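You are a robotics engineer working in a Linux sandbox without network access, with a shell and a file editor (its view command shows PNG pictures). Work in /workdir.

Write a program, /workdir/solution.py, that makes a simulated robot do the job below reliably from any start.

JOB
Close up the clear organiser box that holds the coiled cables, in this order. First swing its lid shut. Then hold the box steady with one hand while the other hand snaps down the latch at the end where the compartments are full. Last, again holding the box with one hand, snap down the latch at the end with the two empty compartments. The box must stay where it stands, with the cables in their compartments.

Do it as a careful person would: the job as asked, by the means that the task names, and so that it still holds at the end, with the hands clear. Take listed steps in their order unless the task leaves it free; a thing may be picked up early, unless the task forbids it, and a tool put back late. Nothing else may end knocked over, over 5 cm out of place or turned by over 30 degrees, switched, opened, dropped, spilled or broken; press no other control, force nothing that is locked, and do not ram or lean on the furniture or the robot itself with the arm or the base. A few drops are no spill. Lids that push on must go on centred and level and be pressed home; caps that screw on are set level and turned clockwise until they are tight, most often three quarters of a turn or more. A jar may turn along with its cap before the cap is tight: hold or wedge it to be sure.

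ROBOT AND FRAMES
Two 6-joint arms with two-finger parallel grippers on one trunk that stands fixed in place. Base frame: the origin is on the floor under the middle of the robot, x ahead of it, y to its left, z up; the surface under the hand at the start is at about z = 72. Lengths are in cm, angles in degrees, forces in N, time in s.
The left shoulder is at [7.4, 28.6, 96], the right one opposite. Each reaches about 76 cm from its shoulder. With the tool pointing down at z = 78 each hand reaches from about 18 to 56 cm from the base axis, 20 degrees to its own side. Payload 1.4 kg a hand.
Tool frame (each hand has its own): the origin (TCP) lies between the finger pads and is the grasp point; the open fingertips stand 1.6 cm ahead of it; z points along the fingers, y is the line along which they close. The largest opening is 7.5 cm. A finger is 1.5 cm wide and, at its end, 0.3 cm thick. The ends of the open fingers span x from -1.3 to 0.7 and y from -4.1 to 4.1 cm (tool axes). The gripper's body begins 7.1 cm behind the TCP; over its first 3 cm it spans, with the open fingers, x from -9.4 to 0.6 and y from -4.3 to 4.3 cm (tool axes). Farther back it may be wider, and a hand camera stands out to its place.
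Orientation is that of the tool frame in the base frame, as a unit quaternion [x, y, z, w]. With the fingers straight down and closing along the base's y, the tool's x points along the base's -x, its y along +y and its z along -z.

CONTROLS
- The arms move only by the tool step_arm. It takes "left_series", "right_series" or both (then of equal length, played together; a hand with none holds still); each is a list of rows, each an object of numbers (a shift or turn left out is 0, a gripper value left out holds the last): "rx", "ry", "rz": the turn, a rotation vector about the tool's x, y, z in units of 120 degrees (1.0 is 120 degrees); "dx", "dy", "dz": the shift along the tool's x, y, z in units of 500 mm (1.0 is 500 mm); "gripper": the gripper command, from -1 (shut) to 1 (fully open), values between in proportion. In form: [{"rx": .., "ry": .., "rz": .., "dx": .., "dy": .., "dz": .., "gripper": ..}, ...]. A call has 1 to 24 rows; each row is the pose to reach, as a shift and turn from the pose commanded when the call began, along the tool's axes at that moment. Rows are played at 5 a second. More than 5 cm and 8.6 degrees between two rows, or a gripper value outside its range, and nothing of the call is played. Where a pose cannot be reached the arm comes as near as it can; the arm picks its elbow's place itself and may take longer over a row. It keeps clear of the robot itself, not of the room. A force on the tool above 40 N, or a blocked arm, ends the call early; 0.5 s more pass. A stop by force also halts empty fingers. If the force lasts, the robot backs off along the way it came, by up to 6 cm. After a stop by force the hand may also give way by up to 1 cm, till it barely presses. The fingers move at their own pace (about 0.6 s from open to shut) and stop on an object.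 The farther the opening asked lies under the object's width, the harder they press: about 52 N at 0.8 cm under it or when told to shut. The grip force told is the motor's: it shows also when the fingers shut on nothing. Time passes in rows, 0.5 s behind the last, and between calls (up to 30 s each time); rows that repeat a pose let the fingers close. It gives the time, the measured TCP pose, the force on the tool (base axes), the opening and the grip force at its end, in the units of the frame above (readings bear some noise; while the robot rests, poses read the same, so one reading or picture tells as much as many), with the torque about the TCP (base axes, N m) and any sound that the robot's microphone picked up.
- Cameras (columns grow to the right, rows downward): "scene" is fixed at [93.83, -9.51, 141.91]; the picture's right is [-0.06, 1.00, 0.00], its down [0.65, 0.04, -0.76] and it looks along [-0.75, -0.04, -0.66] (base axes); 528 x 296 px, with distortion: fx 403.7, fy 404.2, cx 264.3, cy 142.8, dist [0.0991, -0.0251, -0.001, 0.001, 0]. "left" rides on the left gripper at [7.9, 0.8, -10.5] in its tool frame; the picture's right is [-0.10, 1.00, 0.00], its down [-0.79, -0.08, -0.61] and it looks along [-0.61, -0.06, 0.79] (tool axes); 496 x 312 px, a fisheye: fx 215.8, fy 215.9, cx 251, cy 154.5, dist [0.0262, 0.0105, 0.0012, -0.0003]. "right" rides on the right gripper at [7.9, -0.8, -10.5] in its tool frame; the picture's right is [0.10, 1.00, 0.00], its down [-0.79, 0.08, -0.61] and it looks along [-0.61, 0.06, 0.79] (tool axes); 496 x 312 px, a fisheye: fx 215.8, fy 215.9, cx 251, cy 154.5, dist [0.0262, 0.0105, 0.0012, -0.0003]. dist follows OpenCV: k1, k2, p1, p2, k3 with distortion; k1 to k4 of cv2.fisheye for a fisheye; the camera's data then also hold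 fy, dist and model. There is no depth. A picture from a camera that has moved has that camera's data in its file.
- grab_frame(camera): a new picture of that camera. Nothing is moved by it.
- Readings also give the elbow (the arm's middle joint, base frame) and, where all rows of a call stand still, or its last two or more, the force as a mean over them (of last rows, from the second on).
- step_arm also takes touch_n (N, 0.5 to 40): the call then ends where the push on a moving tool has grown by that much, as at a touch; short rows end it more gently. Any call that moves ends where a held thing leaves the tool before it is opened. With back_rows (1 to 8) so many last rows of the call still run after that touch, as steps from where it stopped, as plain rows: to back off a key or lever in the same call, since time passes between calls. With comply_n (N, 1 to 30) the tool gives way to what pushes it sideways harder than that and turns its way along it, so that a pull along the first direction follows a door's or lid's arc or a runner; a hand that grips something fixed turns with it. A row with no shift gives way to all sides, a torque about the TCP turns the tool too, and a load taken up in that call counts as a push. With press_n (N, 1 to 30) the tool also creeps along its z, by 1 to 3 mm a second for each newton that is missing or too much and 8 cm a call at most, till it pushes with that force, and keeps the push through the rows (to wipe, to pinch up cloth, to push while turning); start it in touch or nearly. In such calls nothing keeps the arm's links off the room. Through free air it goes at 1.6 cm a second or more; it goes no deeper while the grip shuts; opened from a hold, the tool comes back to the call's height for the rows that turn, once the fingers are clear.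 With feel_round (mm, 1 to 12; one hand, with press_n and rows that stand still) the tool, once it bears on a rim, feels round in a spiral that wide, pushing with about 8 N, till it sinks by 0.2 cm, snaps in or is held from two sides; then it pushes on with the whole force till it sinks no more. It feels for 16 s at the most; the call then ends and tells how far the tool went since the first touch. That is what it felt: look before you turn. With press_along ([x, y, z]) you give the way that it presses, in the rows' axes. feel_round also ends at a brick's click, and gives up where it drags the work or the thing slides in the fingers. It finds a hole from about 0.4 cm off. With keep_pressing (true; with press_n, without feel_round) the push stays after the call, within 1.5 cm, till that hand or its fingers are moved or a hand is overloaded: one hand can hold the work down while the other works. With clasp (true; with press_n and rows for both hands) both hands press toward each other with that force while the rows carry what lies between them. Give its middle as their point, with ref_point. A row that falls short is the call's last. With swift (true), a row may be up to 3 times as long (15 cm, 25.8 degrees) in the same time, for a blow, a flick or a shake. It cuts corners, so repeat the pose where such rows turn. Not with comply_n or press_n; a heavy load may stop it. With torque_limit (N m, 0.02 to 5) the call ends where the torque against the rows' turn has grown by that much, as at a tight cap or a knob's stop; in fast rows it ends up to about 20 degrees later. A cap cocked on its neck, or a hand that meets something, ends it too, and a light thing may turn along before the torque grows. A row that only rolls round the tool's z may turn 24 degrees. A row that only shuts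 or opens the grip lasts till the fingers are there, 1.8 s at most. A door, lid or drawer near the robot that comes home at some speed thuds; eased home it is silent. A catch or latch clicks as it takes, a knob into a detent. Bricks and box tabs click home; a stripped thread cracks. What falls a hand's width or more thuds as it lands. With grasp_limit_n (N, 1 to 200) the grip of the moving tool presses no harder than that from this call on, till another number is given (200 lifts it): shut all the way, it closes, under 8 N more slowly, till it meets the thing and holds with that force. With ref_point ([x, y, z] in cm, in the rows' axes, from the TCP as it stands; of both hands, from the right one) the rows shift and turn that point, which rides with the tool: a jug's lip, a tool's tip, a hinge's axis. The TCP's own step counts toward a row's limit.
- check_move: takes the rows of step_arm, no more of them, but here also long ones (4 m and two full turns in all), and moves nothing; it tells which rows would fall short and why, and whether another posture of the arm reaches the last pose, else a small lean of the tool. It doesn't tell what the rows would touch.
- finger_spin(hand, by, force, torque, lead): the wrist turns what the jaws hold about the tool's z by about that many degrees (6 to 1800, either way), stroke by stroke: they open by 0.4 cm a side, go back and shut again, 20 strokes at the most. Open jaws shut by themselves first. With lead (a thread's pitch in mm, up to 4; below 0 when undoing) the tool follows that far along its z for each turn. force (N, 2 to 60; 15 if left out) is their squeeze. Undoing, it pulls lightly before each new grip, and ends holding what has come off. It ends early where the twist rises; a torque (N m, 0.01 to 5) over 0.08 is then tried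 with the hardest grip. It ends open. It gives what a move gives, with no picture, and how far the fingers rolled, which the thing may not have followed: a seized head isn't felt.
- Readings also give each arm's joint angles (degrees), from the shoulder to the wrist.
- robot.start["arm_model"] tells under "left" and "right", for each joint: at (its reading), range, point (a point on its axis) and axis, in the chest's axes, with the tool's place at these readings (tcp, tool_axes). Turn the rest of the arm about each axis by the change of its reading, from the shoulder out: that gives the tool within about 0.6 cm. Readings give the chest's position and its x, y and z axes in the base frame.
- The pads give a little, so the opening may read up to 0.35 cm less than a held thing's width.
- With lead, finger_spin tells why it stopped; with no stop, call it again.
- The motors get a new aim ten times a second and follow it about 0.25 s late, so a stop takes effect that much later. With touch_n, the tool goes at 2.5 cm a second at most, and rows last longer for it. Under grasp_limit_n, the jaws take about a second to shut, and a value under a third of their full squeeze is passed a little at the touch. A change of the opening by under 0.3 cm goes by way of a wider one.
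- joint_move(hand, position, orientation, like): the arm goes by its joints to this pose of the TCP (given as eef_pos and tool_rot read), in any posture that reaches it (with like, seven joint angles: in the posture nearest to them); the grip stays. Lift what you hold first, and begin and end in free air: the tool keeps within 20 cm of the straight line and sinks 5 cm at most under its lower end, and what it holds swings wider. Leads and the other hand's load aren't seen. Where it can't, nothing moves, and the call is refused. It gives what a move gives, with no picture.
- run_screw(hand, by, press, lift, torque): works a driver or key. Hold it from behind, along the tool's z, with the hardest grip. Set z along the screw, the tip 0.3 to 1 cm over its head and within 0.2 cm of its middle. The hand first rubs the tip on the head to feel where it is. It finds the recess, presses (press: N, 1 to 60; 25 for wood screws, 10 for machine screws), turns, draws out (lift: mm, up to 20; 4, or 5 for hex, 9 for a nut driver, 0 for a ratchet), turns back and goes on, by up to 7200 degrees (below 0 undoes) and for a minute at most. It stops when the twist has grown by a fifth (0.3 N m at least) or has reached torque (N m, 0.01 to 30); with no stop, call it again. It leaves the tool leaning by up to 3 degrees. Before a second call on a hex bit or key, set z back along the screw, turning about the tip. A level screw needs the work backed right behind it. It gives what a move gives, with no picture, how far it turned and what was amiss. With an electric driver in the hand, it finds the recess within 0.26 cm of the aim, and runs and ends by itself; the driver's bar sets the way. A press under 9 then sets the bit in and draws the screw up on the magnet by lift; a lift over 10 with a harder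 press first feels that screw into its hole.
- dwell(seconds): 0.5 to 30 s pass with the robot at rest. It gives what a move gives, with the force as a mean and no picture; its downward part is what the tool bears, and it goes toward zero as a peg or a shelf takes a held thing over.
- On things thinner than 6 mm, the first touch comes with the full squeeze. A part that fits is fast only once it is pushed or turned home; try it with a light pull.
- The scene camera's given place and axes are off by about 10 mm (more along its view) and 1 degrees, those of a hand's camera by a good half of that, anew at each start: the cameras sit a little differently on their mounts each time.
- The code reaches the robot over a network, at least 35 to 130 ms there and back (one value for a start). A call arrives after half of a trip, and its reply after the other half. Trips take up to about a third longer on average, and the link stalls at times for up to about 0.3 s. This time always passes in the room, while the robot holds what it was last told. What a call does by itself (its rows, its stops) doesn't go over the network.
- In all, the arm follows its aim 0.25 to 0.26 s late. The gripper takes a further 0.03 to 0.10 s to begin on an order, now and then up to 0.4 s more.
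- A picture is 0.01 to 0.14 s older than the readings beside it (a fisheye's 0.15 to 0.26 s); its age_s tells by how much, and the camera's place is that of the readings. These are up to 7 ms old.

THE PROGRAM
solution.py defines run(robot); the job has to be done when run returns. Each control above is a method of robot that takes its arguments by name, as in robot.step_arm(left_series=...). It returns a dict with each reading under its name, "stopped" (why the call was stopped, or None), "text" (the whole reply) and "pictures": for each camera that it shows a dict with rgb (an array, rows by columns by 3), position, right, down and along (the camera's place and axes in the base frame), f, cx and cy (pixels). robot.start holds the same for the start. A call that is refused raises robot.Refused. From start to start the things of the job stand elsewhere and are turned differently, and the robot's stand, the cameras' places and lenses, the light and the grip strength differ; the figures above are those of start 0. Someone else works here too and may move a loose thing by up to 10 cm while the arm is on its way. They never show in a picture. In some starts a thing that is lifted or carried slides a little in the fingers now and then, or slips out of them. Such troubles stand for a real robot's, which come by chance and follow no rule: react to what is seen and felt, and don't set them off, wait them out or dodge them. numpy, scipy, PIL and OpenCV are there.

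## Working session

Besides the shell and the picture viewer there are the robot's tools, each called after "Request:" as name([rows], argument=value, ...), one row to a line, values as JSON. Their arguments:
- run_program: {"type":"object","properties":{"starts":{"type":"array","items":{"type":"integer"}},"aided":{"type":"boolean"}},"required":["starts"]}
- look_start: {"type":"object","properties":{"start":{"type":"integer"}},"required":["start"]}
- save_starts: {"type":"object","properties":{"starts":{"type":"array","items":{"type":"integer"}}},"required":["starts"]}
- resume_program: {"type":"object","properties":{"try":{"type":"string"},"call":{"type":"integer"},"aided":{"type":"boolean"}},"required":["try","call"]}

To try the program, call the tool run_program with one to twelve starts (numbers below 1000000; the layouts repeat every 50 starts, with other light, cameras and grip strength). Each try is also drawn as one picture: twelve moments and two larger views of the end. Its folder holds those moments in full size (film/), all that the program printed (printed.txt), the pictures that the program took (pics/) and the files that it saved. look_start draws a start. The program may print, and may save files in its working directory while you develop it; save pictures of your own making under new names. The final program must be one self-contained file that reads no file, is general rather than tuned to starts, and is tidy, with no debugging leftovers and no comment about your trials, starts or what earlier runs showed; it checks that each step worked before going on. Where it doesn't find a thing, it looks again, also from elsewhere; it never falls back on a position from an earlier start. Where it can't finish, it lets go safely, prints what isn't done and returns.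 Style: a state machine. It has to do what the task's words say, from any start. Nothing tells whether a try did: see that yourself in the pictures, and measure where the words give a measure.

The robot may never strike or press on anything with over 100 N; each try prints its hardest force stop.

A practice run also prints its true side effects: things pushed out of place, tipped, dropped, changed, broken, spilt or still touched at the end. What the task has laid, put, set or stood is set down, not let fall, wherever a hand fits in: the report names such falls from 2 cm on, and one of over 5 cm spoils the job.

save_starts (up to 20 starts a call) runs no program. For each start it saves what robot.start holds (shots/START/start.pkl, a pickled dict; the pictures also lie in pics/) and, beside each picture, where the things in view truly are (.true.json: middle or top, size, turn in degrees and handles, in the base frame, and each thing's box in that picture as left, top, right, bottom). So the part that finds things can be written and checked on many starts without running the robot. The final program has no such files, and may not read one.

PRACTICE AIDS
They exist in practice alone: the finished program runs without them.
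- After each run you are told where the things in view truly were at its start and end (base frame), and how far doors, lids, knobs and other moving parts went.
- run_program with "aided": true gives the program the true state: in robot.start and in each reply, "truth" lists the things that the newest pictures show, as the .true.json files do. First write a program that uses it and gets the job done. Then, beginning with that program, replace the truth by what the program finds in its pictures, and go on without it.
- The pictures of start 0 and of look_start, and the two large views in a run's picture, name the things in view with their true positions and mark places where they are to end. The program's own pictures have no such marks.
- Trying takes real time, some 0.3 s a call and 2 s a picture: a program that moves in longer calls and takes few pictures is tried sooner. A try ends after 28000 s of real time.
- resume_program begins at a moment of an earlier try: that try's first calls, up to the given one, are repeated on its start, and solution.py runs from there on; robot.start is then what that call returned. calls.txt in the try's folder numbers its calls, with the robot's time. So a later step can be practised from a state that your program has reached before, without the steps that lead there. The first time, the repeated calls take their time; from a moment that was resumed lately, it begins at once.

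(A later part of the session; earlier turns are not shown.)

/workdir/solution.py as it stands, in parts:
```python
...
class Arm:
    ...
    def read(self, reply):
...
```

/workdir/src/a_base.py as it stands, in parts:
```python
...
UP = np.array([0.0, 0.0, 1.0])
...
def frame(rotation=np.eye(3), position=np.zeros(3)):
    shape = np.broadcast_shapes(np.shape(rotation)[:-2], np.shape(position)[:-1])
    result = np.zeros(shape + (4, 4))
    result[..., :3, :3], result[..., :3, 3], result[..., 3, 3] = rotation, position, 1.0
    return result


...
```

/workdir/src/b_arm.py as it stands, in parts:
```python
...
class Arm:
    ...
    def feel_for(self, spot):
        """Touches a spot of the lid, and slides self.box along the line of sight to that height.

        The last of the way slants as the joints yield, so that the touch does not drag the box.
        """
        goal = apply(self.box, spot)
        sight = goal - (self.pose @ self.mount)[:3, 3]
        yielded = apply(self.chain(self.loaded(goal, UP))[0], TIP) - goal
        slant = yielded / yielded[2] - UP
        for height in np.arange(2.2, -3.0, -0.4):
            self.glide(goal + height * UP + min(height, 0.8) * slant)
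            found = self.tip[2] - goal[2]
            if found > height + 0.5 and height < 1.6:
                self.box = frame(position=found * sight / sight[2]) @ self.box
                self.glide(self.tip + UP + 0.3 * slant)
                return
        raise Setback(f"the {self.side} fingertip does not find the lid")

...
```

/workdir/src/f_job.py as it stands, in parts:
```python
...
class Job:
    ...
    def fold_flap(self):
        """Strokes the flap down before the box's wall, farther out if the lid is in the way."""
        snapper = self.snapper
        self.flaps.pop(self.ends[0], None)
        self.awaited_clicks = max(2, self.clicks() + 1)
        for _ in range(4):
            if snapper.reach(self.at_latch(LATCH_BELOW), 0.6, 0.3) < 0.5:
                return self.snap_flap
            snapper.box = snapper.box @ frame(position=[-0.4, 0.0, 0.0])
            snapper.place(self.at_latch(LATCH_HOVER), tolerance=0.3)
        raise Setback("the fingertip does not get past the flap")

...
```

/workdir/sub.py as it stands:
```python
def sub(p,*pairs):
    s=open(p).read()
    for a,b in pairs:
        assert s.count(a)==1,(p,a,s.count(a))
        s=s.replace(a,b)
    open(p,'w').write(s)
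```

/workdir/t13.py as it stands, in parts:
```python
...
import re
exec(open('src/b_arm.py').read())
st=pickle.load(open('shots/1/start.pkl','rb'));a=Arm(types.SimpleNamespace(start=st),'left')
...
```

```bash
cd /workdir && cp -r src src_c8 && grep -h "steps" runs/03[4-6]_*/log.txt | cut -c1-200
```

```text
   steps 2.6/0.05 2.2/0.15 1.8/0.10 1.4/0.00 1.0/0.06 0.6/-0.05 0.2/0.36 -0.2/0.72 1.5/-0.33 [-0.0, 88.0, None] d[-0.01 -0.22] 0 p-1,-5,-2
   steps 2.6/0.21 2.2/0.01 1.8/0.13 1.4/0.05 1.0/0.24 0.6/0.08 0.2/0.46 -0.2/0.78 1.6/0.10 [-0.0, 0.0, 88.0] d[ 0.17 -0.1 ] -1 p-2,-9,-3
   steps 2.6/0.33 2.2/0.11 1.8/-0.03 1.4/0.30 1.0/0.26 0.6/-0.08 0.2/0.23 -0.2/0.52 1.3/-0.04 [-0.0, 88.0, 92.3] d[0. 0.] 0 p1,-1,0
   steps 2.6/-0.42 2.2/1.45 1.8/1.76 4.6/-1.15 [-0.0, 16.0, 92.3] d[0.17 0.15] 0 p-1,-3,-1
   steps 2.6/0.02 2.2/0.13 1.8/0.22 1.4/0.06 1.0/0.11 0.6/0.06 0.2/0.25 -0.2/0.62 1.4/-0.45 [-0.0, 16.0, 92.3] d[-1.31 -3.19] 14 p12,9,10
   steps 2.6/-0.08 2.2/-0.11 1.8/-0.05 1.4/-0.05 1.0/-0.02 0.6/-0.02 0.2/0.31 -0.2/0.73 1.5/-0.50 [-0.0, 0.0, 92.2] d[-1.41 -3.21] 15 p11,9,8
   steps 2.6/0.10 2.2/0.14 1.8/0.03 1.4/0.23 1.0/0.11 0.6/0.09 0.2/0.29 -0.2/0.66 1.5/-0.27 [-0.0, 88.0, 99.3] d[ 0.22 -0.04] 1 p0,0,-12
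   steps 2.6/0.25 2.2/0.02 1.8/0.22 1.4/0.23 1.0/0.07 0.6/-0.01 0.2/0.06 -0.2/-0.07 -0.6/0.30 -1.0/0.70 0.7/-0.78 [-0.0, 0.0, 99.3] d[ 0.44 -0.09] 0 p-1,-3,-18
   steps 2.2/0.13 1.8/0.62 1.4/0.30 1.0/0.37 0.6/0.14 0.2/0.29 -0.2/0.69 1.5/0.05 [-0.0, 88.0, 88.0] d[0. 0.] 0 p0,0,0
   steps 2.2/0.25 1.8/0.29 1.4/0.27 1.0/0.34 0.6/0.07 0.2/0.38 -0.2/0.82 1.6/0.19 [-0.0, 16.0, 88.0] d[0. 0.] 0 p-1,0,-1
   steps 2.2/0.11 1.8/0.14 1.4/-0.08 1.0/0.16 0.6/0.05 0.2/0.02 -0.2/0.41 -0.6/0.77 1.2/-0.31 [-0.0, 0.0, 87.9] d[0. 0.] 0 p-1,-1,-1
   steps 2.2/0.04 1.8/0.06 1.4/-0.04 1.0/0.22 0.6/-0.07 0.2/0.35 -0.2/0.73 1.5/-0.10 [-0.0, 88.0, 91.2] d[0. 0.] 0 p1,-1,0
   steps 2.2/-0.18 1.8/-0.08 1.4/-0.19 1.0/-0.13 0.6/-0.25 0.2/-0.05 -0.2/0.23 -0.6/0.61 1.0/-0.31 [-0.0, 0.0, 91.2] d[0.1  0.03] 0 p0,-2,0
   steps 2.2/0.01 1.8/0.07 1.4/-0.03 1.0/0.12 0.6/0.23 0.2/0.06 -0.2/0.05 -0.6/0.43 -1.0/0.84 0.8/0.58 [-0.0, 88.0, None] d[0.75 0.32] 3 p2,1,2
   steps 2.2/0.33 1.8/-0.04 1.4/0.06 1.0/0.57 2.6/0.06 [-0.0, 0.0, 110.0] d[0.84 0.34] 2 p1,-3,-1
   steps 2.2/-0.01 1.8/0.36 1.4/0.16 1.0/0.03 0.6/0.16 0.2/-0.03 -0.2/0.33 -0.6/0.53 0.9/-0.77 [-0.0, 0.0, 76.8] d[0.75 0.31] 2 p-1,-6,-2
   steps 2.2/0.03 1.8/-0.03 1.4/0.04 1.0/0.01 0.6/-0.08 0.2/-0.12 -0.2/-0.00 -0.6/0.40 -1.0/0.75 0.7/0.05 [-0.0, 88.0, None] d[0. 0.] 0 p0,0,0
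   steps 2.2/-0.03 1.8/0.01 1.4/0.05 1.0/-0.13 0.6/0.10 0.2/0.45 -0.2/0.82 1.6/-0.35 [-0.0, 0.0, 88.0] d[0.1  0.03] 0 p-2,-2,-2
```

```bash
cd /workdir && python lg.py 036_start101 full | cut -c1-260 | head -90; grep -n "meet" -A1 -B1 runs/036_start101/log.txt | cut -c1-400
```

```text
#### 036_start101
step_arm 2.0 N ['heard: thud']
== prepare 15.7 [0, 88, 88] d[0. 0.] 0 p0,0,0
== survey 19.4 [0, 88, 88] d[0. 0.] 0 p0,0,0 [48. 15.72] -13.2 true [47.63 16.14] -15.0 lid 0 full 0.47
see 7 right q 0.49 lid -0 u0.04 chg [-0.84 1.14 0.83] vs true [-0.42 0.8 0.83] skew [1.9 -1.9 -2.1] tilt 50 e83
steps 2.2/0.13 1.8/0.62 1.4/0.30 1.0/0.37 0.6/0.14 0.2/0.29 -0.2/0.69 1.5/0.05 [0, 88, 88] d[0. 0.] 0 p0,0,0
FELT [0.05 -0.82 0.49] at [-4.98 5.93 4.24] [-0.04 -0.09 -0.43] e54 [0, 88, 88] d[0. 0.] 0 p0,0,0
see 8 right q 0.40 lid -0 u0.01 chg [-0.1 0.99 -0.04] vs true [-0.47 0.96 1.28] skew [2. -1.6 -1.5] tilt 50 e64
== aim_at_flap 56.3 [0, 88, 88] d[0. 0.] 0 p0,0,0
see 9 left q 0.51 lid -0 u0.03 chg [0.78 -0.37 -0.25] vs true [0.37 0.45 -0.25] skew [-2.4 -1.4 0.8] tilt 5 e60
press left [0, 88, 88] d[0. 0.] 0 p0,0,0 [1.58 5.49 3.82] [-0.07 0.04 -3.76]
press left [0, 88, 88] d[0. 0.] 0 p0,0,0 [1.56 5.43 3.62] [-0.04 0.11 -10.54]
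== hold_box 68.0 [0, 88, 88] d[0. 0.] 0 p0,0,0 [1.58 5.49 3.82] [1.56 5.43 3.62] [-0.04 0.11 -10.54]
step_arm 70.2 N ['heard: click']
step_arm 78.0 N ['right hand out of reach, approached as far as the arm can: row 1 (row 1: the arm would meet the other arm; short by 0.3 cm and 0 degrees)']
!! the right arm fell short of a pose
== fold_flap 78.0 [0, 16.0, 88] d[0. 0.] 0 p-1,0,0 [-8.34 5.55 5.28]
== prepare 78.0 [0, 16.0, 88] d[0. 0.] 0 p-1,0,0
press right [0, 16.0, 88] d[0. 0.] 0 p-1,0,0 [-8.31 5.57 5.33] [-0.08 -0.1 0.11]
press left [0, 16.0, 88] d[0. 0.] 0 p-1,0,0 [1.55 5.54 3.89] [0.06 -0.1 -0.82]
== survey 91.5 [0, 16.0, 88] d[0. 0.] 0 p-1,0,-1 [47.71 15.71] -14.0 true [47.63 16.14] -15.0 lid 0 full 0.91
see 13 right q 0.38 lid -0 u0.01 chg [-0.78 1.45 0.82] vs true [-0.63 1.05 0.82] skew [1. -2. -1.2] tilt 50 e84
steps 2.2/0.25 1.8/0.29 1.4/0.27 1.0/0.34 0.6/0.07 0.2/0.38 -0.2/0.82 1.6/0.19 [0, 16.0, 88] d[0. 0.] 0 p-1,0,-1
FELT [0. -1.65 0.62] at [-4.94 6.05 4.37] [0.08 0.4 -0.55] e47 [0, 16.0, 88] d[0. 0.] 0 p-1,0,-1
see 14 right q 0.32 lid -0 u0.03 chg [0.08 1.49 -0.12] vs true [-0.54 0.89 1.32] skew [2.3 -1.4 -1. ] tilt 50 e66
== aim_at_flap 126.7 [0, 16.0, 88] d[0. 0.] 0 p-1,0,-1
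see 15 left q 0.51 lid -0 u0 chg [0.93 -1.03 -0.07] vs true [0.32 0.03 -0.07] skew [-0.7 -1.4 1.5] tilt 10 e61
press left [0, 16.0, 88] d[0. 0.] 0 p-1,0,-1 [3.35 5.56 3.79] [0.07 -0.08 -3.26]
press left [0, 16.0, 87.9] d[0. 0.] 0 p-1,0,-1 [3.33 5.51 3.63] [-0.21 0.07 -9.07]
== hold_box 137.6 [0, 16.0, 87.9] d[0. 0.] 0 p-1,0,-1 [3.35 5.56 3.79] [3.33 5.51 3.63] [-0.21 0.07 -9.07]
== fold_flap 143.5 [0, 15.7, 87.9] d[0. 0.] 0 p-1,0,-1 [-7.51 5.83 1.92]
press right [0, 15.7, 87.9] d[0. 0.] 0 p-1,-1,-1 [-7.31 5.66 1.99] [1.18 0.09 -1.15] hold [3.29 5.51 3.63] [-0.97 0.02 -8.91]
press right [0, 15.4, 87.9] d[0. 0.] 0 p-1,-1,-1 [-7.26 5.63 1.96] [2.64 1. -2.04] hold [3.16 5.57 3.62] [-1.49 -0.06 -9.06]
press right [0, 15.2, 87.9] d[0. 0.] 0 p-1,-1,-1 [-7.22 5.61 1.94] [3.78 1.26 -2.54] hold [3.1 5.55 3.61] [-2.14 -0.01 -9.05]
step_arm 147.6 N ['heard: click']
press right [0, 0, 87.9] d[0. 0.] 0 p-1,-1,-1 [-6.99 5.44 1.68] [4.26 0.87 -2.77] hold [3.1 5.52 3.61] [-2.84 0.01 -9.07]
press right [0, 0, 87.9] d[0. 0.] 0 p-1,-1,-1 [-7.15 5.43 1.46] [0.28 0.23 -0.1 ] hold [3.3 5.56 3.63] [-0.31 -0.06 -8.94]
press right [0, 0, 87.9] d[0. 0.] 0 p-1,-1,-1 [-7.27 5.41 1.38] [0.39 0.48 -0.5 ]
press left [0, 0, 87.9] d[0. 0.] 0 p-1,-1,-1 [3.31 5.57 3.86] [0.2 -0.09 -0.93]
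== snap_flap 158.2 [0, 0, 87.9] d[0. 0.] 0 p-1,-1,-1
see 16 left q 0.50 lid 0 u0.04 chg [0.24 -1.35 0.07] vs true [-0.37 -0.3 0.07] skew [-1. -6.1 2. ] tilt 10 e107
BULGE 0.52 cam [-6.5 8.46 21.62] [0, 0, 87.9] d[0. 0.] 0 p-1,-1,-1
== check_latch 167.4 [0, 0, 87.9] d[0. 0.] 0 p-1,-1,-1 {-1: 88, 1: 0} 0
see 17 right q 0.46 lid -0 u0.07 chg [-0.08 1.29 0.73] vs true [-0.47 0.99 0.73] skew [1.3 -1.5 -0.9] tilt 40 e91
steps 2.2/0.11 1.8/0.14 1.4/-0.08 1.0/0.16 0.6/0.05 0.2/0.02 -0.2/0.41 -0.6/0.77 1.2/-0.31 [0, 0, 87.9] d[0. 0.] 0 p-1,-1,-1
FELT [-0.02 -0.17 0.17] at [-5.02 -5.25 3.92] [-0.03 -0.04 -1.64] e87 [0, 0, 87.9] d[0.17 0.15] 0 p-2,-1,-1
see 18 right q 0.38 lid -0 u0.03 chg [-0.12 0.67 -0.24] vs true [-0.79 1.34 0.67] skew [1.9 -2.1 -0.5] tilt 40 e92
== aim_at_flap 197.8 [0, 0, 87.9] d[0.17 0.15] 0 p-2,-1,-1
see 19 left q 0.53 lid -0 u0.04 chg [0.82 -1.2 0.25] vs true [0.2 -0.35 0.25] skew [-0. -1.9 1.9] tilt 5 e58
press left [0, 0, 87.9] d[0.17 0.15] 0 p-2,-1,-1 [1.28 -2.97 3.29] [-0.24 0.02 -2.02]
press left [0, 0, 87.9] d[0.17 0.15] 0 p-2,-1,-1 [1.29 -3.01 3.15] [0.04 0.06 -10.99]
== hold_box 208.4 [0, 0, 87.9] d[0.17 0.15] 0 p-2,-1,-1 [1.28 -2.97 3.29] [1.29 -3.01 3.15] [0.04 0.06 -10.99]
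step_arm 210.6 N ['heard: click']
== fold_flap 211.5 [0, 0, 16.0] d[0.07 0.12] 0 p-2,-1,-1 [-7.71 -5.72 1.4 ]
press right [0, 0, 15.7] d[0.07 0.12] 0 p-2,-1,-1 [-7.37 -5.84 1.41] [1.04 0.05 -0.99] hold [1.25 -3.01 3.14] [-0.7 0.11 -10.67]
press right [0, 0, 15.5] d[0.07 0.12] 0 p-2,-1,-1 [-7.32 -5.87 1.4 ] [2.19 0.62 -1.27] hold [1.17 -3. 3.15] [-1.39 0.1 -10.62]
press right [0, 0, 15.4] d[0.07 0.12] 0 p-2,-2,-1 [-7.26 -5.92 1.41] [2.73 0.21 -0.97] hold [1.11 -3.06 3.15] [-2.03 0.14 -10.72]
step_arm 215.4 N ['heard: click']
press right [0, 0, 0] d[0.07 0.12] 0 p-2,-2,-1 [-6.81 -5.95 1.35] [2.78 0.1 -0.48] hold [1.04 -3.02 3.09] [-2.65 0.11 -10.65]
press right [0, 0, 0] d[0.07 0.12] 0 p-2,-2,-1 [-6.94 -5.89 1.34] [0.38 0.22 -0.31] hold [1.3 -2.95 3.13] [-0.07 0.02 -10.7 ]
press right [0, 0, 0] d[0.07 0.12] 0 p-2,-2,-1 [-6.98 -5.87 1.36] [0.17 0.14 -0.24]
press left [0, 0, 0] d[0.07 0.12] 0 p-2,-2,-1 [1.28 -2.92 3.42] [0.17 -0.08 -1.03]
== snap_flap 226.1 [0, 0, 0] d[0.07 0.12] 0 p-2,-2,-1
see 20 right q 0.42 lid -0 u0.01 chg [-0.63 0.02 0.66] vs true [-1.18 0.87 0.66] skew [0.8 -4.3 -0.8] tilt 50 e82
BULGE 0.38 cam [-6.5 -8.64 20.81] [0, 0, 0] d[0.07 0.12] 0 p-2,-2,-1
== check_latch 236.5 [0, 0, 0] d[0.07 0.12] 0 p-2,-2,-1 {1: 0, -1: 0} 0
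END 236.5 [0, 0, 0] d[0.07 0.12] 0 p-2,-2,-1
14-      step_arm 70.2 None ['heard: click']
15:      step_arm 78.0 None ['right hand out of reach, approached as far as the arm can: row 1 (row 1: the arm would meet the other arm; short by 0.3 cm and 0.0 degrees)']
16-!! the right arm fell short of a pose
```

```bash
cd /workdir && cat plan_test.py && cat sub.py && python - <<'E'
from sub import sub
sub('src/b_arm.py',
('''        """Touches a spot of the lid, and slides self.box along the line of sight to that height.
''','''        """Touches a spot of the lid, and sets self.box to the height that is felt.
'''),
('''        sight = goal - (self.pose @ self.mount)[:3, 3]
''',''),
('''            if found > height + 0.5 and height < 1.6:
                self.box = frame(position=found * sight / sight[2]) @ self.box
''','''            if found > height + 0.7 and height < 0.7:
                self.box = frame(position=found * UP) @ self.box
'''))
E
grep -h "FELT" -A1 runs/03[4-6]_*/log.txt | cut -c1-150 | grep -v "^--"
```

```text
from vlib import *
for f in('b_arm','e_plan'): exec(open(f'src/{f}.py').read())
import multiprocessing as mp
np.set_printoptions(precision=1)
def desc(a,R,box,spot):
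    z=R[:,2];b=np.degrees(np.arctan2(z[1],z[0]));t=np.degrees(np.arccos(-z[2]));r=np.degrees(rotation_vector(tool_rotation(b,t,0.).T@R)[2])
    j=a.solve(R,apply(box,spot),a.seed(apply(box,spot)))[0]
    return f'{a.side[0].upper()} b{b-heading(box):.0f} t{t:.0f} r{r:.0f} e{np.degrees(j[2]):.0f}',j
def one(s,shift=(0,0,0)):
    if ',' in s: x,y,h=map(float,s.split(','));box=frame(about('z',h),[x,y,72]);s0=0
    else: box,_=truebox(s);s0=s
    st=pickle.load(open(f'shots/{s0}/start.pkl','rb'));R=types.SimpleNamespace(start=st)
    L,Rr=Arm(R,'left'),Arm(R,'right');t0=time.time()
    for a in(L,Rr):p=st['pictures'][a.side];a.eye=View(p,free=clear_of_fingers(p,a.mount))
    o=f'{s} {box[0,3]:.0f},{box[1,3]:.0f},{heading(box):.0f} '
    try:a,r,spot=plan_hook([L,Rr],box,apply(lid_frame(UPRIGHT),LID_EDGE));o+=f'{desc(a,r,box,spot+HOOK_STROKE[0])[0]} v{spot[1]:.0f}'
    except Setback as e:o+=str(e)
    for e in(1,-1):
        try:
            sn,r1,r2,hold=plan_latch([L,Rr],box,e);ho=L if sn is Rr else Rr
            d1,j1=desc(sn,r1,box,LATCH_TOUCH*[1,e,1]);d2,j2=desc(ho,r2,box,hold)
            c1=sn.balls(j1);c2=ho.balls(j2);ra=BALL_RADII;gap=(cdist(c1,c2)-ra-ra[:,None]).min()
            F=ho.hold_force(j2,box)
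            o+=f' | {d1} / {d2} ({hold[0]:.0f},{hold[1]*e:.0f}) F{F:.0f} g{F/np.hypot(1,(5.55-hold[1]*e)/6):.0f} gap{gap:.0f}'
            sn,r,sp=plan_check([L,Rr],box,e);c=apply(np.linalg.inv(box)@frame(r,apply(box,sp)-r@TIP)@sn.mount,np.zeros(3));o+=f' {sn.side[0]}{c[0]:.1f}'
        except Setback as e_:o+=' | '+str(e_)
    return o+' %.0fs'%(time.time()-t0)
if __name__=='__main__':
    with mp.Pool(2) as p:
        for r in p.imap(one,sys.argv[1:]):print(r)
def sub(p,*pairs):
    s=open(p).read()
    for a,b in pairs:
        assert s.count(a)==1,(p,a,s.count(a))
        s=s.replace(a,b)
    open(p,'w').write(s)
   FELT [-0.29 -0.06  0.47] at [-4.34  5.61  3.25] F [ 0.36 -0.67 -1.54] e73 [-0.0, 88.0, 88.0] d[ 0.24 -0.14] 0 p-1,-1,-16
   see 13 left q 0.39 lid -0 u0.00 chg [ 0.41  0.21 -0.18] vs true [-0.08  0.22  0.43] skew [-1.6  2.4 -1.3] tilt 35 e86
   FELT [-0.81 -0.28  1.36] at [-3.83 -5.4   3.25] F [-0.03 -0.2  -1.44] e80 [-0.0, 0.0, 87.9] d[ 0.24 -0.14] 1 p-1,-5,-20
   see 17 left q 0.34 lid -0 u0.06 chg [ 0.73  0.17 -0.13] vs true [-0.02  0.39  0.37] skew [-3.9  3.3 -3.6] tilt 35 e94
   FELT [-0.14  0.67  0.51] at [-4.44  4.85  3.25] F [ 0.17 -0.46 -1.05] e79 [-0.0, 88.0, 75.1] d[0.62 0.38] 2 p-1,-2,0
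   see 13 left q 0.38 lid -0 u0.02 chg [ 0.19 -0.24 -0.4 ] vs true [ 0.32 -0.03  1.6 ] skew [-1.4 -5.1 -2.7] tilt 55 e92
   FELT [-0.15 -0.04  0.15] at [-4.72  5.57  3.25] F [ 0.15 -0.23 -0.21] e65 [-0.0, 16.0, 75.0] d[0.84 0.34] 2 p-3,-7,-3
   see 22 left q 0.42 lid -0 u0.05 chg [ 0.02 -0.26 -0.07] vs true [-0.41 -0.29  1.48] skew [-0.8 -2.4 -2.7] tilt 45 e80
   FELT [-0.63 -0.32  0.45] at [-4.03 -5.49  3.25] F [ 3.13 -1.95 -3.38] e67 [-0.0, 0.0, 75.0] d[0.53 0.35] 0 p-6,-11,-8
   see 26 left q 0.39 lid -0 u0.01 chg [ 0.4   0.12 -0.29] vs true [-0.48 -0.5   1.26] skew [-0.1 -2.1 -3.9] tilt 50 e82
   FELT [-0.48 -0.11  0.68] at [-4.23  5.59  3.25] F [ 0.52 -0.73 -0.96] e103 [-0.0, 88.0, 88.0] d[ 0.12 -0.07] 0 p-1,-3,-1
   see 14 left q 0.43 lid -0 u0.02 chg [ 0.63  0.36 -0.26] vs true [ 0.1  -0.23  0.91] skew [-1.5  0.  -0.2] tilt 35 e114
   FELT [-0.31 -0.13  0.5 ] at [-4.28 -5.63  3.25] F [ 1.05 -1.32 -2.72] e101 [-0.0, 0.0, 88.0] d[ 0.53 -0.06] 1 p-2,-6,-5
   see 18 left q 0.49 lid -0 u0.06 chg [ 0.59 -0.19 -0.17] vs true [ 0.02 -0.95  1.13] skew [-2.6  0.1  1.1] tilt 30 e110
   FELT [-0.21 -0.08  0.37] at [-4.02  5.44  3.25] F [ 0.79 -0.55 -3.01] e137 [-0.0, 88.0, 88.0] d[ 0.71 -0.33] -1 p-2,-4,-4
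   see 12 left q 0.43 lid -0 u0.00 chg [ 0.96  0.18 -0.1 ] vs true [ 0.49  0.21 -1.85] skew [ 3.4  8.  -2.9] tilt 30 e146
   FELT [-0.18 -0.29  0.5 ] at [-4.63 -4.73  3.25] F [ 1.39  0.41 -2.93] e112 [-0.0, 0.0, 88.0] d[ 0.95 -0.06] -1 p-3,-5,-8
   see 16 right q 0.41 lid -0 u0.00 chg [ 0.3   0.56 -0.31] vs true [0.18 0.05 0.12] skew [ 0.9 -0.2  0.1] tilt 40 e113
   FELT [-0.18  0.12  0.38] at [-4.37  5.46  3.25] F [ 1.15  1.7  -2.91] e102 [-0.0, 88.0, None] d[ 0.38 -0.34] -1 p-1,-10,-5
   see 13 right q 0.42 lid -0 u0.07 chg [ 0.54 -0.1  -0.19] vs true [0.63 1.58 1.38] skew [ 1.9 -2.8 -2.4] tilt 30 e110
   FELT [-0.3   0.07  0.48] at [-4.56 -5.62  3.25] F [ 1.19  1.32 -2.56] e72 [-0.0, 0.0, 88.0] d[ 0.43 -0.25] -1 p-3,-16,-9
   see 17 right q 0.38 lid -0 u0.01 chg [ 0.44 -0.17 -0.2 ] vs true [-0.08  0.34  0.75] skew [ 1.8 -3.  -0.9] tilt 30 e85
   FELT [-0.43 -0.07  0.55] at [-3.99  5.62  3.25] F [-0.07 -0.2  -0.86] e80 [-0.0, None, 89.2] d[ 0.46 -0.19] 0 p-1,-4,-1
   see 12 left q 0.42 lid -0 u0.02 chg [ 0.7   0.06 -0.24] vs true [-0.03  0.22  0.74] skew [-1.5  2.2 -1.3] tilt 40 e94
   FELT [-0.5  -0.44  0.76] at [-4.28 -5.34  3.25] F [ 1.88 -1.42 -3.41] e72 [-0.0, 0.0, 89.2] d[ 0.46 -0.19] 0 p-3,-8,-3
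   see 16 left q 0.40 lid -0 u0.08 chg [ 0.36 -0.09 -0.25] vs true [-0.14  0.38  0.11] skew [-2.2  2.8 -2.4] tilt 30 e85
   FELT [-0.27  0.14  0.52] at [-4.92  5.57  3.77] [ 1.3   0.23 -2.83] e96 [-0.0, 88.0, None] d[ 0.17 -0.1 ] -1 p-1,-6,-2
   see 12 right q 0.41 lid -0 u0.08 chg [ 0.67  0.26 -0.3 ] vs true [0.62 1.4  1.2 ] skew [-0.7 -2.5 -1.1] tilt 30 e108
   FELT [-0.32  0.15  0.58] at [-5.03 -5.41  3.83] [ 0.09 -0.32 -3.  ] e72 [-0.0, 0.0, 88.0] d[ 0.17 -0.1 ] -1 p-2,-9,-3
   see 16 right q 0.42 lid -0 u0.04 chg [ 0.26 -0.03 -0.31] vs true [0.23 0.31 0.71] skew [ 1.  -2.9  1. ] tilt 30 e86
   FELT [-0.03 -0.12  0.32] at [-5.16  5.63  3.57] [-0.29 -0.8  -0.42] e61 [-0.0, 88.0, 92.3] d[0.07 0.12] 0 p0,-1,0
   see 12 right q 0.61 lid 0 u0.00 chg [ 0.02  0.3  -0.25] vs true [ 0.78 -1.    0.07] skew [ 0.7  1.7 -3.5] tilt 40 e67
   FELT [-1.32 -3.53  3.56] at [-4.84  6.33  6.81] [ 0.1  -0.34 -2.16] e16 [-0.0, 16.0, 92.3] d[ 0.22 -0.04] 0 p-2,-3,-2
!! the right fingertip stays 1.5 cm off its place
   FELT [-0.31 -0.39  0.42] at [-5.12  5.75  3.67] [ 0.15 -0.07 -1.33] e74 [-0.0, 16.0, 92.3] d[-1.31 -3.19] 14 p11,9,10
   see 24 right q 0.38 lid -0 u0.01 chg [ 0.04  0.19 -0.1 ] vs true [ 0.29 -1.1   0.19] skew [ 0.7  2.8 -2.7] tilt 45 e83
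   FELT [-0.27 -0.24  0.53] at [-5.09 -5.59  3.78] [-0.91 -0.3  -0.15] e107 [-0.0, 0.0, 92.2] d[-1.41 -3.21] 15 p10,9,8
   see 28 right q 0.43 lid -0 u0.01 chg [ 0.01  0.35 -0.23] vs true [ 0.64 -0.95 -0.21] skew [ 1.2  2.8 -2.8] tilt 45 e113
   FELT [-0.33 -0.04  0.46] at [-5.02  5.52  3.71] [ 0.03  0.22 -1.5 ] e73 [-0.0, 88.0, 99.3] d[ 0.34 -0.11] 1 p0,-1,-15
   see 12 left q 0.39 lid -0 u0.02 chg [ 0.42  0.31 -0.14] vs true [-0.13  0.04  0.45] skew [-1.7  2.  -0.6] tilt 35 e87
   FELT [ 0.23  0.1  -0.3 ] at [-5.67 -5.38  2.95] [ 0.74 -0.48 -1.82] e91 [-0.0, 0.0, 99.3] d[ 0.44 -0.09] 0 p-1,-3,-18
   see 16 left q 0.41 lid -0 u0.12 chg [-0.25 -0.3   0.12] vs true [ 0.03 -0.77  0.41] skew [3.5 2.8 1.8] tilt 40 e99
   FELT [ 0.05 -0.82  0.49] at [-4.98  5.93  4.24] [-0.04 -0.09 -0.43] e54 [-0.0, 88.0, 88.0] d[0. 0.] 0 p0,0,0
   see 8 right q 0.40 lid -0 u0.01 chg [-0.1   0.99 -0.04] vs true [-0.47  0.96  1.28] skew [ 2.  -1.6 -1.5] tilt 50 e64
   FELT [ 0.   -1.65  0.62] at [-4.94  6.05  4.37] [ 0.08  0.4  -0.55] e47 [-0.0, 16.0, 88.0] d[0. 0.] 0 p-1,0,-1
   see 14 right q 0.32 lid -0 u0.03 chg [ 0.08  1.49 -0.12] vs true [-0.54  0.89  1.32] skew [ 2.3 -1.4 -1. ] tilt 50 e66
   FELT [-0.02 -0.17  0.17] at [-5.02 -5.25  3.92] [-0.03 -0.04 -1.64] e87 [-0.0, 0.0, 87.9] d[0.17 0.15] 0 p-2,-1,-1
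   see 18 right q 0.38 lid -0 u0.03 chg [-0.12  0.67 -0.24] vs true [-0.79  1.34  0.67] skew [ 1.9 -2.1 -0.5] tilt 40 e92
   FELT [-0.02 -0.76  0.53] at [-4.98  6.05  4.28] [-0.26 -0.65 -0.07] e57 [-0.0, 88.0, 91.2] d[0. 0.] 0 p1,-1,0
   see 12 right q 0.41 lid -0 u0.03 chg [-0.28  0.76 -0.1 ] vs true [ 0.65 -0.37 -0.34] skew [ 1.   2.1 -2.5] tilt 50 e68
   FELT [-0.    0.    0.01] at [-5.15 -5.54  3.76] [-0.54  0.26 -0.14] e133 [-0.0, 0.0, 91.2] d[0.1  0.03] 0 p0,-2,0
   see 16 left q 0.48 lid -0 u0.05 chg [ 0.03 -0.51  0.07] vs true [ 0.37 -0.66  0.28] skew [ 0.7 -0.1  1.8] tilt 30 e141
   FELT [ 0.02 -0.17 -0.16] at [-4.95  5.6   3.59] [-2.36  0.86  1.11] e62 [-0.0, 88.0, None] d[0.75 0.32] 3 p2,1,2
   see 13 left q 0.38 lid -0 u0.01 chg [-0.47 -0.47 -0.1 ] vs true [ 0.23 -0.93  1.43] skew [-1.3 -4.1 -0.5] tilt 50 e79
   FELT [-1.1   0.3   1.57] at [-4.42 -5.75  5.32] [ 0.91 -0.69 -0.87] e50 [-0.0, 0.0, 110.0] d[0.84 0.34] 2 p1,-3,-1
   see 17 left q 0.39 lid -0 u0.05 chg [ 0.63 -0.62 -0.21] vs true [-0.69 -0.88  2.55] skew [-0.1 -0.6 -1.3] tilt 45 e76
   FELT [ 0.07  0.06 -0.07] at [-5.23 -5.53  3.68] [ 4.42 -1.31 -3.52] e72 [-0.0, 0.0, 76.8] d[0.75 0.31] 2 p-1,-6,-2
   see 24 left q 0.37 lid -0 u0.02 chg [-0.02 -0.48  0.03] vs true [-0.02 -0.81  1.18] skew [-0.1 -3.3 -2.3] tilt 55 e84
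   FELT [ 0.14  0.05 -0.25] at [-5.4   5.49  3.5 ] [-0.78  1.11 -1.23] e126 [-0.0, 88.0, None] d[0. 0.] 0 p0,0,0
   see 13 left q 0.45 lid -0 u0.03 chg [-0.26  0.13  0.18] vs true [0.11 0.06 0.17] skew [ 1.4 -1.2  0.2] tilt 30 e134
   FELT [-0.25 -0.58  0.62] at [-4.85 -4.98  4.37] [ 0.72  0.7  -2.76] e104 [-0.0, 0.0, 88.0] d[0.17 0.15] 0 p-3,-3,-3
   see 17 right q 0.37 lid -0 u0.02 chg [ 0.24  0.48 -0.23] vs true [ 0.4   0.43 -0.33] skew [-1.5  0.1  2.2] tilt 40 e111
```

```bash
cd /workdir && grep -h "out of reach" runs/*/calls.txt runs/*/log.txt runs/*/printed.txt 2>/dev/null | cut -c1-260 | sort | uniq -c | sort -rn | head -20; export OMP_NUM_THREADS=1 OPENBLAS_NUM_THREADS=1; ls shots | tr '\n' ' '; time python plan_test.py $(seq 0 39)
```

```text
      1 move right t 8.6 cmd [40.97  2.13 80.92] err [-2.52 -0.44  5.89] rot [-2.  14.3  6.3] F [4.2, 4.2, 0.1] w 0.01 stop None ['right hand out of reach, approached as far as the arm can: row 3 (row 3: the arm would meet the other arm; short by 1.8 cm and 3.0 degree
      1 move right t 2.6 cmd [59.37  2.61 94.14] err [-8.11 -2.04  2.6 ] rot [-0.8  7.9 -4.7] F [0.9, 0.9, 0.7] w 0.01 stop None ["right hand out of reach, approached as far as the arm can: row 10 (row 10: the arm can't take that pose from this posture; short by 2.5 c
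      1 move left t 9.8 cmd [49.72  8.32 81.4 ] err [-20.54   7.98  20.5 ] rot [ 7.  19.2 39.5] F [0.4, 0.2, 0.0] w 0.0 stop None ['left hand out of reach, approached as far as the arm can: row 1 (row 1: the arm would meet the other arm; short by 2.7 cm and 4.0 degree
      1 move left t 42.6 cmd [49.72  8.32 81.4 ] err [-30.43   6.57  12.72] rot [ 8.9 32.8 39.3] F [-4.9, 0.2, -1.9] w 0.0 stop None ['left hand out of reach, approached as far as the arm can: row 2 (row 2: the arm would meet the other arm; short by 1.2 cm and 1.0 deg
      1 move left t 11.9 cmd [ 46.43 -10.53  81.47] err [-3.51  2.65  4.11] rot [0.4 2.1 7.2] F [-2.5, 2.9, 1.0] w 0.04 stop None ["left hand out of reach, approached as far as the arm can: row 10 (row 10: the arm can't take that pose from this posture; short by 2.7 c
      1 both 45.3 [-1.5, 0.2, -3.2] [7.2, 1.0, 7.4] ['right hand out of reach, approached as far as the arm can: row 1 (row 1: the arm would meet the other arm; short by 1.5 cm and 2.0 degrees)', 'stops so far: 2']
      1 both 44.3 [-2.1, -0.3, -3.9] [9.3, 2.3, 6.7] ['left hand out of reach, approached as far as the arm can: row 2 (row 2: the arm would meet the other arm; short by 0.3 cm and 1.0 degrees)', 'stops so far: 2']
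      1 both 43.4 [-1.2, -0.5, 0.5] [3.0, 2.5, -0.3] ['left hand out of reach, approached as far as the arm can: row 1 (row 1: the arm would meet the other arm; short by 1.5 cm and 2.0 degrees)', 'right hand out of reach, approached as far as the arm can: row 1 (row 1
      1 both 42.1 [-2.2, -0.6, -0.7] [7.9, -1.7, 15.8] ['left hand out of reach, approached as far as the arm can: row 4 (row 4: the arm would meet the other arm; short by 1.4 cm and 2.0 degrees)', 'right hand out of reach, approached as far as the arm can: row 4 (row
      1       step_arm 78.0 None ['right hand out of reach, approached as far as the arm can: row 1 (row 1: the arm would meet the other arm; short by 0.3 cm and 0.0 degrees)']
      1       step_arm 328.7 None ['left hand out of reach, approached as far as the arm can: row 2 (row 2: the arm would meet the other arm; short by 1.4 cm and 2.0 degrees)']
      1       step_arm 284.4 None ['right hand out of reach, approached as far as the arm can: row 3 (row 3: the arm would meet the other arm; short by 1.7 cm and 0.0 degrees)']
      1       step_arm 122.2 None ['left hand out of reach, approached as far as the arm can: row 1 (row 1: the arm would meet the other arm; short by 0.4 cm and 0.0 degrees)']
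0 1 10 11 113 12 13 134 137 14 15 16 17 18 187 19 2 20 21 22 23 24 25 26 27 28 29 3 30 31 32 33 34 35 36 37 38 39 4 5 51 6 63 7 8 84 87 9 0 47,-15,-15 R b31 t30 r-90 e88 v0 | L b-40 t30 r-120 e104 / R b33 t5 r0 e68 (2,0) F12 g9 gap6 r-8.0 | L b-20 t35 r105 e75 / R b56 t5 r0 e74 (4,6) F11 g11 gap8 r-8.1 16s
1 48,16,-15 L b-3 t30 r90 e82 v0 | R b50 t55 r-60 e66 / L b-41 t10 r-0 e67 (4,6) F10 g10 gap7 l-7.4 | R b50 t45 r-60 e99 / L b-22 t5 r0 e65 (2,3) F11 g10 gap4 l-7.8 15s
2 59,3,-15 L b-26 t50 r90 e59 v0 | L b-40 t35 r-120 e97 / R b94 t45 r-50 e54 (-0,3) F6 g5 gap5 l-8.1 | L b-10 t35 r-105 e107 / R b89 t40 r-0 e62 (-0,6) F7 g7 gap4 l-7.9 13s
3 54,2,-15 R b45 t45 r-90 e64 v0 | L b-40 t40 r-120 e114 / R b96 t35 r-50 e63 (-0,3) F6 g6 gap5 r-7.3 | L b-20 t30 r-105 e109 / R b87 t40 r0 e67 (4,6) F7 g7 gap7 l-7.8 14s
4 51,6,-15 L b-12 t35 r90 e62 v0 | L b-40 t30 r-120 e117 / R b100 t45 r-50 e61 (2,6) F6 g6 gap6 r-8.2 | L b-20 t30 r-105 e122 / R b92 t40 r0 e73 (4,6) F7 g7 gap7 l-7.8 16s
5 46,11,-15 L b-9 t30 r90 e82 v0 | L b-40 t30 r-120 e132 / R b106 t35 r-50 e60 (2,3) F7 g6 gap6 l-7.3 | R b50 t40 r-60 e111 / L b-29 t5 r-0 e62 (2,3) F11 g10 gap4 l-7.9 16s
6 49,7,-15 L b-11 t30 r90 e63 v0 | L b-40 t35 r-120 e126 / R b103 t40 r-30 e66 (-0,3) F7 g6 gap5 l-7.4 | L b0 t30 r-90 e129 / R b64 t25 r0 e63 (4,6) F8 g8 gap5 l-7.8 17s
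7 41,9,-15 R b57 t30 r-90 e69 v0 | L b-40 t30 r-120 e144 / R b106 t25 r-50 e66 (4,3) F8 g7 gap6 l-7.4 | R b50 t40 r-60 e123 / L b-34 t5 r0 e67 (4,3) F11 g10 gap6 l-7.8 18s
8 46,11,-15 L b-9 t30 r90 e82 v0 | L b-40 t30 r-120 e132 / R b106 t35 r-50 e60 (2,3) F7 g6 gap6 l-8.3 | R b50 t40 r-60 e111 / L b-29 t5 r0 e62 (2,3) F11 g10 gap4 l-7.9 18s
9 46,-10,-15 R b38 t30 r-90 e87 v0 | L b-40 t35 r-120 e122 / R b28 t5 r-0 e74 (-0,0) F12 g9 gap5 l-8.1 | L b0 t30 r105 e75 / R b63 t5 r0 e74 (4,6) F12 g12 gap6 r-8.1 16s
10 53,-4,-15 R b40 t35 r-90 e59 v0 | L b-40 t35 r-120 e109 / R b32 t25 r-0 e60 (-0,3) F8 g7 gap3 l-8.4 | L b-20 t30 r-105 e101 / R b52 t20 r-0 e61 (4,6) F8 g8 gap5 l-7.8 15s
11 50,7,-15 L b-26 t30 r90 e64 v0 | L b-40 t30 r-120 e121 / R b102 t45 r-50 e62 (2,6) F6 g6 gap6 l-8.1 | L b0 t30 r-90 e127 / R b63 t25 r0 e63 (4,6) F8 g8 gap5 l-7.9 17s
12 45,12,-15 L b-9 t30 r90 e87 v0 | L b-40 t30 r-120 e135 / R b107 t35 r-50 e60 (2,3) F7 g6 gap6 l-7.4 | R b50 t40 r-60 e110 / L b-28 t5 r-0 e70 (2,3) F11 g10 gap3 l-7.8 17s
13 48,-7,-15 R b39 t30 r-90 e75 v0 | L b-40 t35 r-120 e119 / R b29 t10 r0 e68 (-0,0) F11 g8 gap5 l-7.4 | L b0 t30 r105 e81 / R b65 t10 r-0 e68 (4,6) F10 g10 gap6 r-8.3 15s
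14 54,-4,30 L b-60 t40 r90 e61 v0 | R b10 t30 r120 e118 / L b-104 t35 r0 e67 (4,6) F8 g8 gap8 r-7.9 | R b40 t30 r120 e89 / L b-112 t45 r30 e64 (-0,3) F7 g6 gap6 r-7.3 17s
15 55,0,30 L b-56 t40 r90 e65 v0 | R b-0 t35 r105 e115 / L b-70 t25 r-0 e65 (4,6) F8 g8 gap7 r-7.9 | R b40 t30 r120 e84 / L b-106 t35 r50 e57 (2,3) F7 g6 gap6 r-7.2 16s
16 62,1,-15 R b41 t60 r-90 e56 v0 | L b-40 t40 r-120 e87 / R b76 t45 r-50 e54 (-0,3) F5 g5 gap3 l-8.2 | L b-10 t30 r-105 e87 / R b84 t45 r-30 e57 (2,6) F6 g6 gap3 r-8.1 12s
17 61,-4,-15 R b37 t50 r-90 e56 v0 | L b-40 t40 r-120 e89 / R b87 t45 r-50 e66 (-0,3) F6 g5 gap5 l-8.0 | L b-30 t30 r-120 e77 / R b81 t40 r0 e68 (-0,6) F7 g7 gap3 r-8.2 12s
18 54,-9,-15 R b35 t35 r-90 e66 v0 | L b-40 t40 r-120 e107 / R b29 t20 r-0 e68 (-3,3) F9 g8 gap2 l-8.4 | L b10 t40 r120 e66 / R b62 t20 r-0 e64 (4,6) F8 g8 gap7 r-8.2 15s
19 68,-4,-15 R b29 t60 r-75 e58 v-8 | L b-50 t45 r60 e74 / R b70 t40 r-50 e55 (-3,0) F5 g4 gap2 l-8.7 | L b-50 t55 r60 e77 / R b79 t45 r-50 e61 (-0,6) F6 g6 gap2 r-8.2 11s
20 62,-0,-15 R b39 t60 r-90 e62 v0 | L b-40 t30 r-120 e78 / R b92 t45 r-50 e60 (-3,3) F6 g5 gap2 l-8.0 | L b0 t30 r-90 e82 / R b83 t45 r-30 e64 (2,6) F6 g6 gap2 r-8.1 11s
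21 56,1,-15 R b43 t45 r-90 e61 v0 | L b-40 t30 r-120 e102 / R b93 t40 r-50 e60 (2,3) F6 g6 gap5 r-8.2 | L b-30 t30 r-120 e104 / R b85 t40 r0 e64 (4,6) F7 g7 gap7 l-8.0 14s
22 49,8,-15 L b-11 t30 r90 e64 v0 | L b-40 t30 r-120 e123 / R b103 t45 r-50 e62 (2,6) F6 g6 gap6 l-7.4 | L b0 t30 r-90 e130 / R b65 t25 r0 e64 (4,6) F8 g8 gap5 l-7.8 16s
23 54,-1,-15 R b42 t40 r-90 e63 v0 | L b-40 t35 r-120 e110 / R b92 t35 r-50 e67 (2,3) F6 g6 gap6 r-7.4 | L b-20 t30 r-105 e104 / R b54 t25 r-0 e65 (4,6) F8 g8 gap5 l-8.0 15s
24 60,-3,-15 R b38 t50 r-90 e59 v0 | L b-40 t35 r-120 e90 / R b89 t45 r-50 e67 (-0,3) F6 g5 gap4 l-8.0 | L b-30 t25 r-120 e78 / R b83 t40 r0 e70 (-0,6) F7 g7 gap2 r-8.2 12s
25 57,-5,-15 R b37 t45 r-90 e64 v0 | L b-40 t40 r-120 e100 / R b88 t40 r0 e57 (-0,3) F7 g6 gap7 l-7.7 | L b-20 t30 r-105 e87 / R b79 t40 r0 e67 (4,6) F7 g7 gap6 r-8.1 14s
26 56,1,-15 R b43 t45 r-90 e61 v0 | L b-40 t40 r-120 e109 / R b94 t35 r-50 e62 (-0,3) F6 g6 gap5 r-7.3 | L b-20 t30 r-105 e102 / R b85 t40 r0 e64 (4,6) F7 g7 gap7 l-7.8 14s
27 49,-7,-15 R b39 t30 r-90 e74 v0 | L b-40 t30 r-120 e114 / R b29 t10 r0 e66 (-0,0) F11 g8 gap4 r-7.3 | L b10 t40 r120 e82 / R b66 t10 r0 e66 (4,6) F10 g10 gap8 l-8.2 15s
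28 50,6,-15 L b-27 t30 r90 e60 v0 | L b-40 t30 r-120 e119 / R b101 t45 r-50 e62 (2,6) F6 g6 gap6 l-8.0 | L b-30 t35 r-120 e129 / R b93 t35 r0 e68 (4,6) F8 g8 gap8 l-8.0 16s
29 59,-2,-15 R b39 t50 r-90 e62 v0 | L b-40 t30 r-120 e87 / R b88 t45 r-50 e60 (2,3) F6 g5 gap5 l-8.1 | L b-20 t30 r-105 e88 / R b82 t40 r-0 e63 (2,6) F7 g7 gap5 r-8.0 13s
30 59,4,-15 L b-10 t55 r90 e64 v0 | L b-40 t30 r-120 e92 / R b96 t45 r-50 e62 (-3,3) F6 g5 gap2 l-8.0 | L b-10 t40 r-105 e112 / R b91 t40 r0 e69 (-3,6) F7 g7 gap3 l-7.9 13s
31 44,6,-15 R b54 t30 r-90 e66 v0 | L b-40 t30 r-120 e137 / R b104 t25 r-50 e70 (2,3) F8 g7 gap5 l-8.3 | L b-20 t30 r-105 e139 / R b52 t15 r-0 e69 (4,6) F10 g10 gap6 l-7.9 19s
32 49,15,-15 L b-4 t30 r90 e77 v0 | R b50 t50 r-45 e62 / L b-28 t15 r0 e71 (4,6) F9 g9 gap3 l-7.4 | R b50 t45 r-60 e100 / L b-23 t10 r0 e69 (2,3) F10 g9 gap3 l-7.8 16s
33 51,-4,-15 R b56 t30 r-90 e62 v0 | L b-40 t30 r-120 e110 / R b32 t15 r0 e67 (-3,0) F10 g7 gap4 l-7.5 | L b10 t40 r120 e88 / R b37 t15 r-30 e63 (4,6) F9 g9 gap7 r-8.1 15s
34 46,-10,-15 R b38 t30 r-90 e87 v0 | L b-40 t35 r-120 e122 / R b28 t5 r-0 e74 (-0,0) F12 g9 gap5 l-8.0 | L b0 t30 r105 e75 / R b63 t5 r0 e74 (4,6) F12 g12 gap6 r-8.1 16s
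35 52,5,-15 L b-27 t35 r90 e63 v0 | L b-40 t30 r-120 e115 / R b99 t45 r-50 e61 (2,6) F6 g6 gap6 l-7.4 | L b-20 t30 r-105 e120 / R b91 t40 r0 e72 (4,6) F7 g7 gap7 l-7.8 16s
36 56,1,-15 R b43 t45 r-90 e59 v0 | L b-40 t30 r-120 e100 / R b92 t40 r-50 e58 (2,3) F6 g6 gap5 r-7.4 | L b-20 t30 r-105 e102 / R b85 t40 r0 e63 (4,6) F7 g7 gap7 l-8.0 14s
37 60,4,-15 L b-10 t55 r90 e61 v0 | L b-40 t30 r-120 e90 / R b96 t45 r-50 e57 (-3,3) F6 g5 gap2 l-8.0 | L b-10 t40 r-105 e111 / R b91 t40 r0 e65 (-3,6) F7 g7 gap3 l-8.0 13s
38 50,-12,-15 R b33 t30 r-90 e76 v0 | L b-40 t35 r-120 e107 / R b24 t5 r0 e71 (-3,0) F12 g9 gap3 r-8.1 | L b-0 t40 r120 e70 / R b59 t10 r0 e68 (4,6) F10 g10 gap8 r-8.1 15s
39 52,-3,-15 R b41 t35 r-90 e63 v0 | L b-40 t35 r-120 e113 / R b33 t25 r-0 e62 (-0,3) F8 g7 gap3 l-7.4 | L b-20 t30 r-105 e105 / R b53 t20 r0 e64 (4,6) F8 g8 gap5 l-7.8 14s
real	5m2.330s
user	9m39.367s
sys	0m12.008s
```

```bash
cd /workdir && python - <<'E'
from sub import sub
sub('src/f_job.py',
('''0.6, 0.3) < 0.5:''','''0.6, 0.3) < 0.8:'''))
E
cat > lint.py <<'E'
import ast,re,collections
s=open('solution.py').read();t=ast.parse(s)
loads=collections.Counter(n.id for n in ast.walk(t) if isinstance(n,ast.Name) and isinstance(n.ctx,ast.Load))
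attrs=collections.Counter(n.attr for n in ast.walk(t) if isinstance(n,ast.Attribute) and isinstance(n.ctx,ast.Load))
for n in ast.walk(t):
    if isinstance(n,ast.Name) and isinstance(n.ctx,ast.Store) and not loads[n.id] and n.id!='_':print('unused name',n.id,n.lineno)
    if isinstance(n,ast.Attribute) and isinstance(n.ctx,ast.Store) and not attrs[n.attr]:print('unused attr',n.attr,n.lineno)
    if isinstance(n,(ast.FunctionDef,ast.ClassDef)) and not loads[n.name] and not attrs[n.name] and n.name not in('run','__init__'):print('unused def',n.name)
    if isinstance(n,(ast.Import,ast.ImportFrom)):
        for a in n.names:
            if not loads[a.asname or a.name]:print('unused import',a.name)
    if isinstance(n,ast.FunctionDef):
        L={x.id for x in ast.walk(n) if isinstance(x,ast.Name) and isinstance(x.ctx,ast.Load)}
        for a in n.args.args:
            if a.arg not in L and a.arg!='self':print('unused arg',n.name,a.arg)
        for x in ast.walk(n):
            if isinstance(x,ast.Name) and isinstance(x.ctx,ast.Store) and x.id not in L and x.id!='_':print('unused local',n.name,x.id)
for i,l in enumerate(s.split('\n'),1):
    if len(l)>100:print('long',i,len(l),l.strip()[:110])
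print(len(s.split('\n')),'lines')
E
sh build.sh && python lint.py
```

```text
unused local plan_check tilts
unused name WIDE 330
unused name FINE 331
unused name JOINTS 425
long 48 102 [-8.4, 5.55, 8.5], [-5.1, 5.55, 3.75], [-8.3, 5.55, 5.3], [-7.6, 5.55, 1.55], [-7.3, 5.55, 1.55]])
long 57 101 FIRST_LOOK = [(3.0, 3.0, 2.0, 2.0), (4.0, 4.0, 3.0, 3.0), (4.0, 4.0, 2.0, 2.0), (2.5, 7.0, 6.0, 1.5)]
long 257 101 slope /= np.hypot(np.linalg.norm(slope, axis=-1, keepdims=True), 0.03 * (1 + abs(light)))
long 279 101 """Differential evolution of offsets round zero. A stage is (size, rounds, *score's settings)."""
long 367 105 strip = self.view.sample(self.view.greyness, apply(self.seen, points).reshape(len(x), len(y), 3))
long 385 101 """The best of several fits. Lines embossed beside the rim can hold a fit, so it is also slid."""
long 454 101 links = np.eye(4) + np.sin(angles) * self.twists + (1 - np.cos(angles)) * self.twists_squared
long 637 101 """Leaves the box by the way noted. If the swing to rest fails, it will begin farther out."""
long 747 101 cost = cost + np.abs(tilts - 30) / 20 + 0.25 * abs(across) + np.maximum(0, 15 - room) / 2
long 879 101 steps = ["shut the lid", "snap the latch at the full end", "snap the latch at the empty end"]
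1070 lines
```

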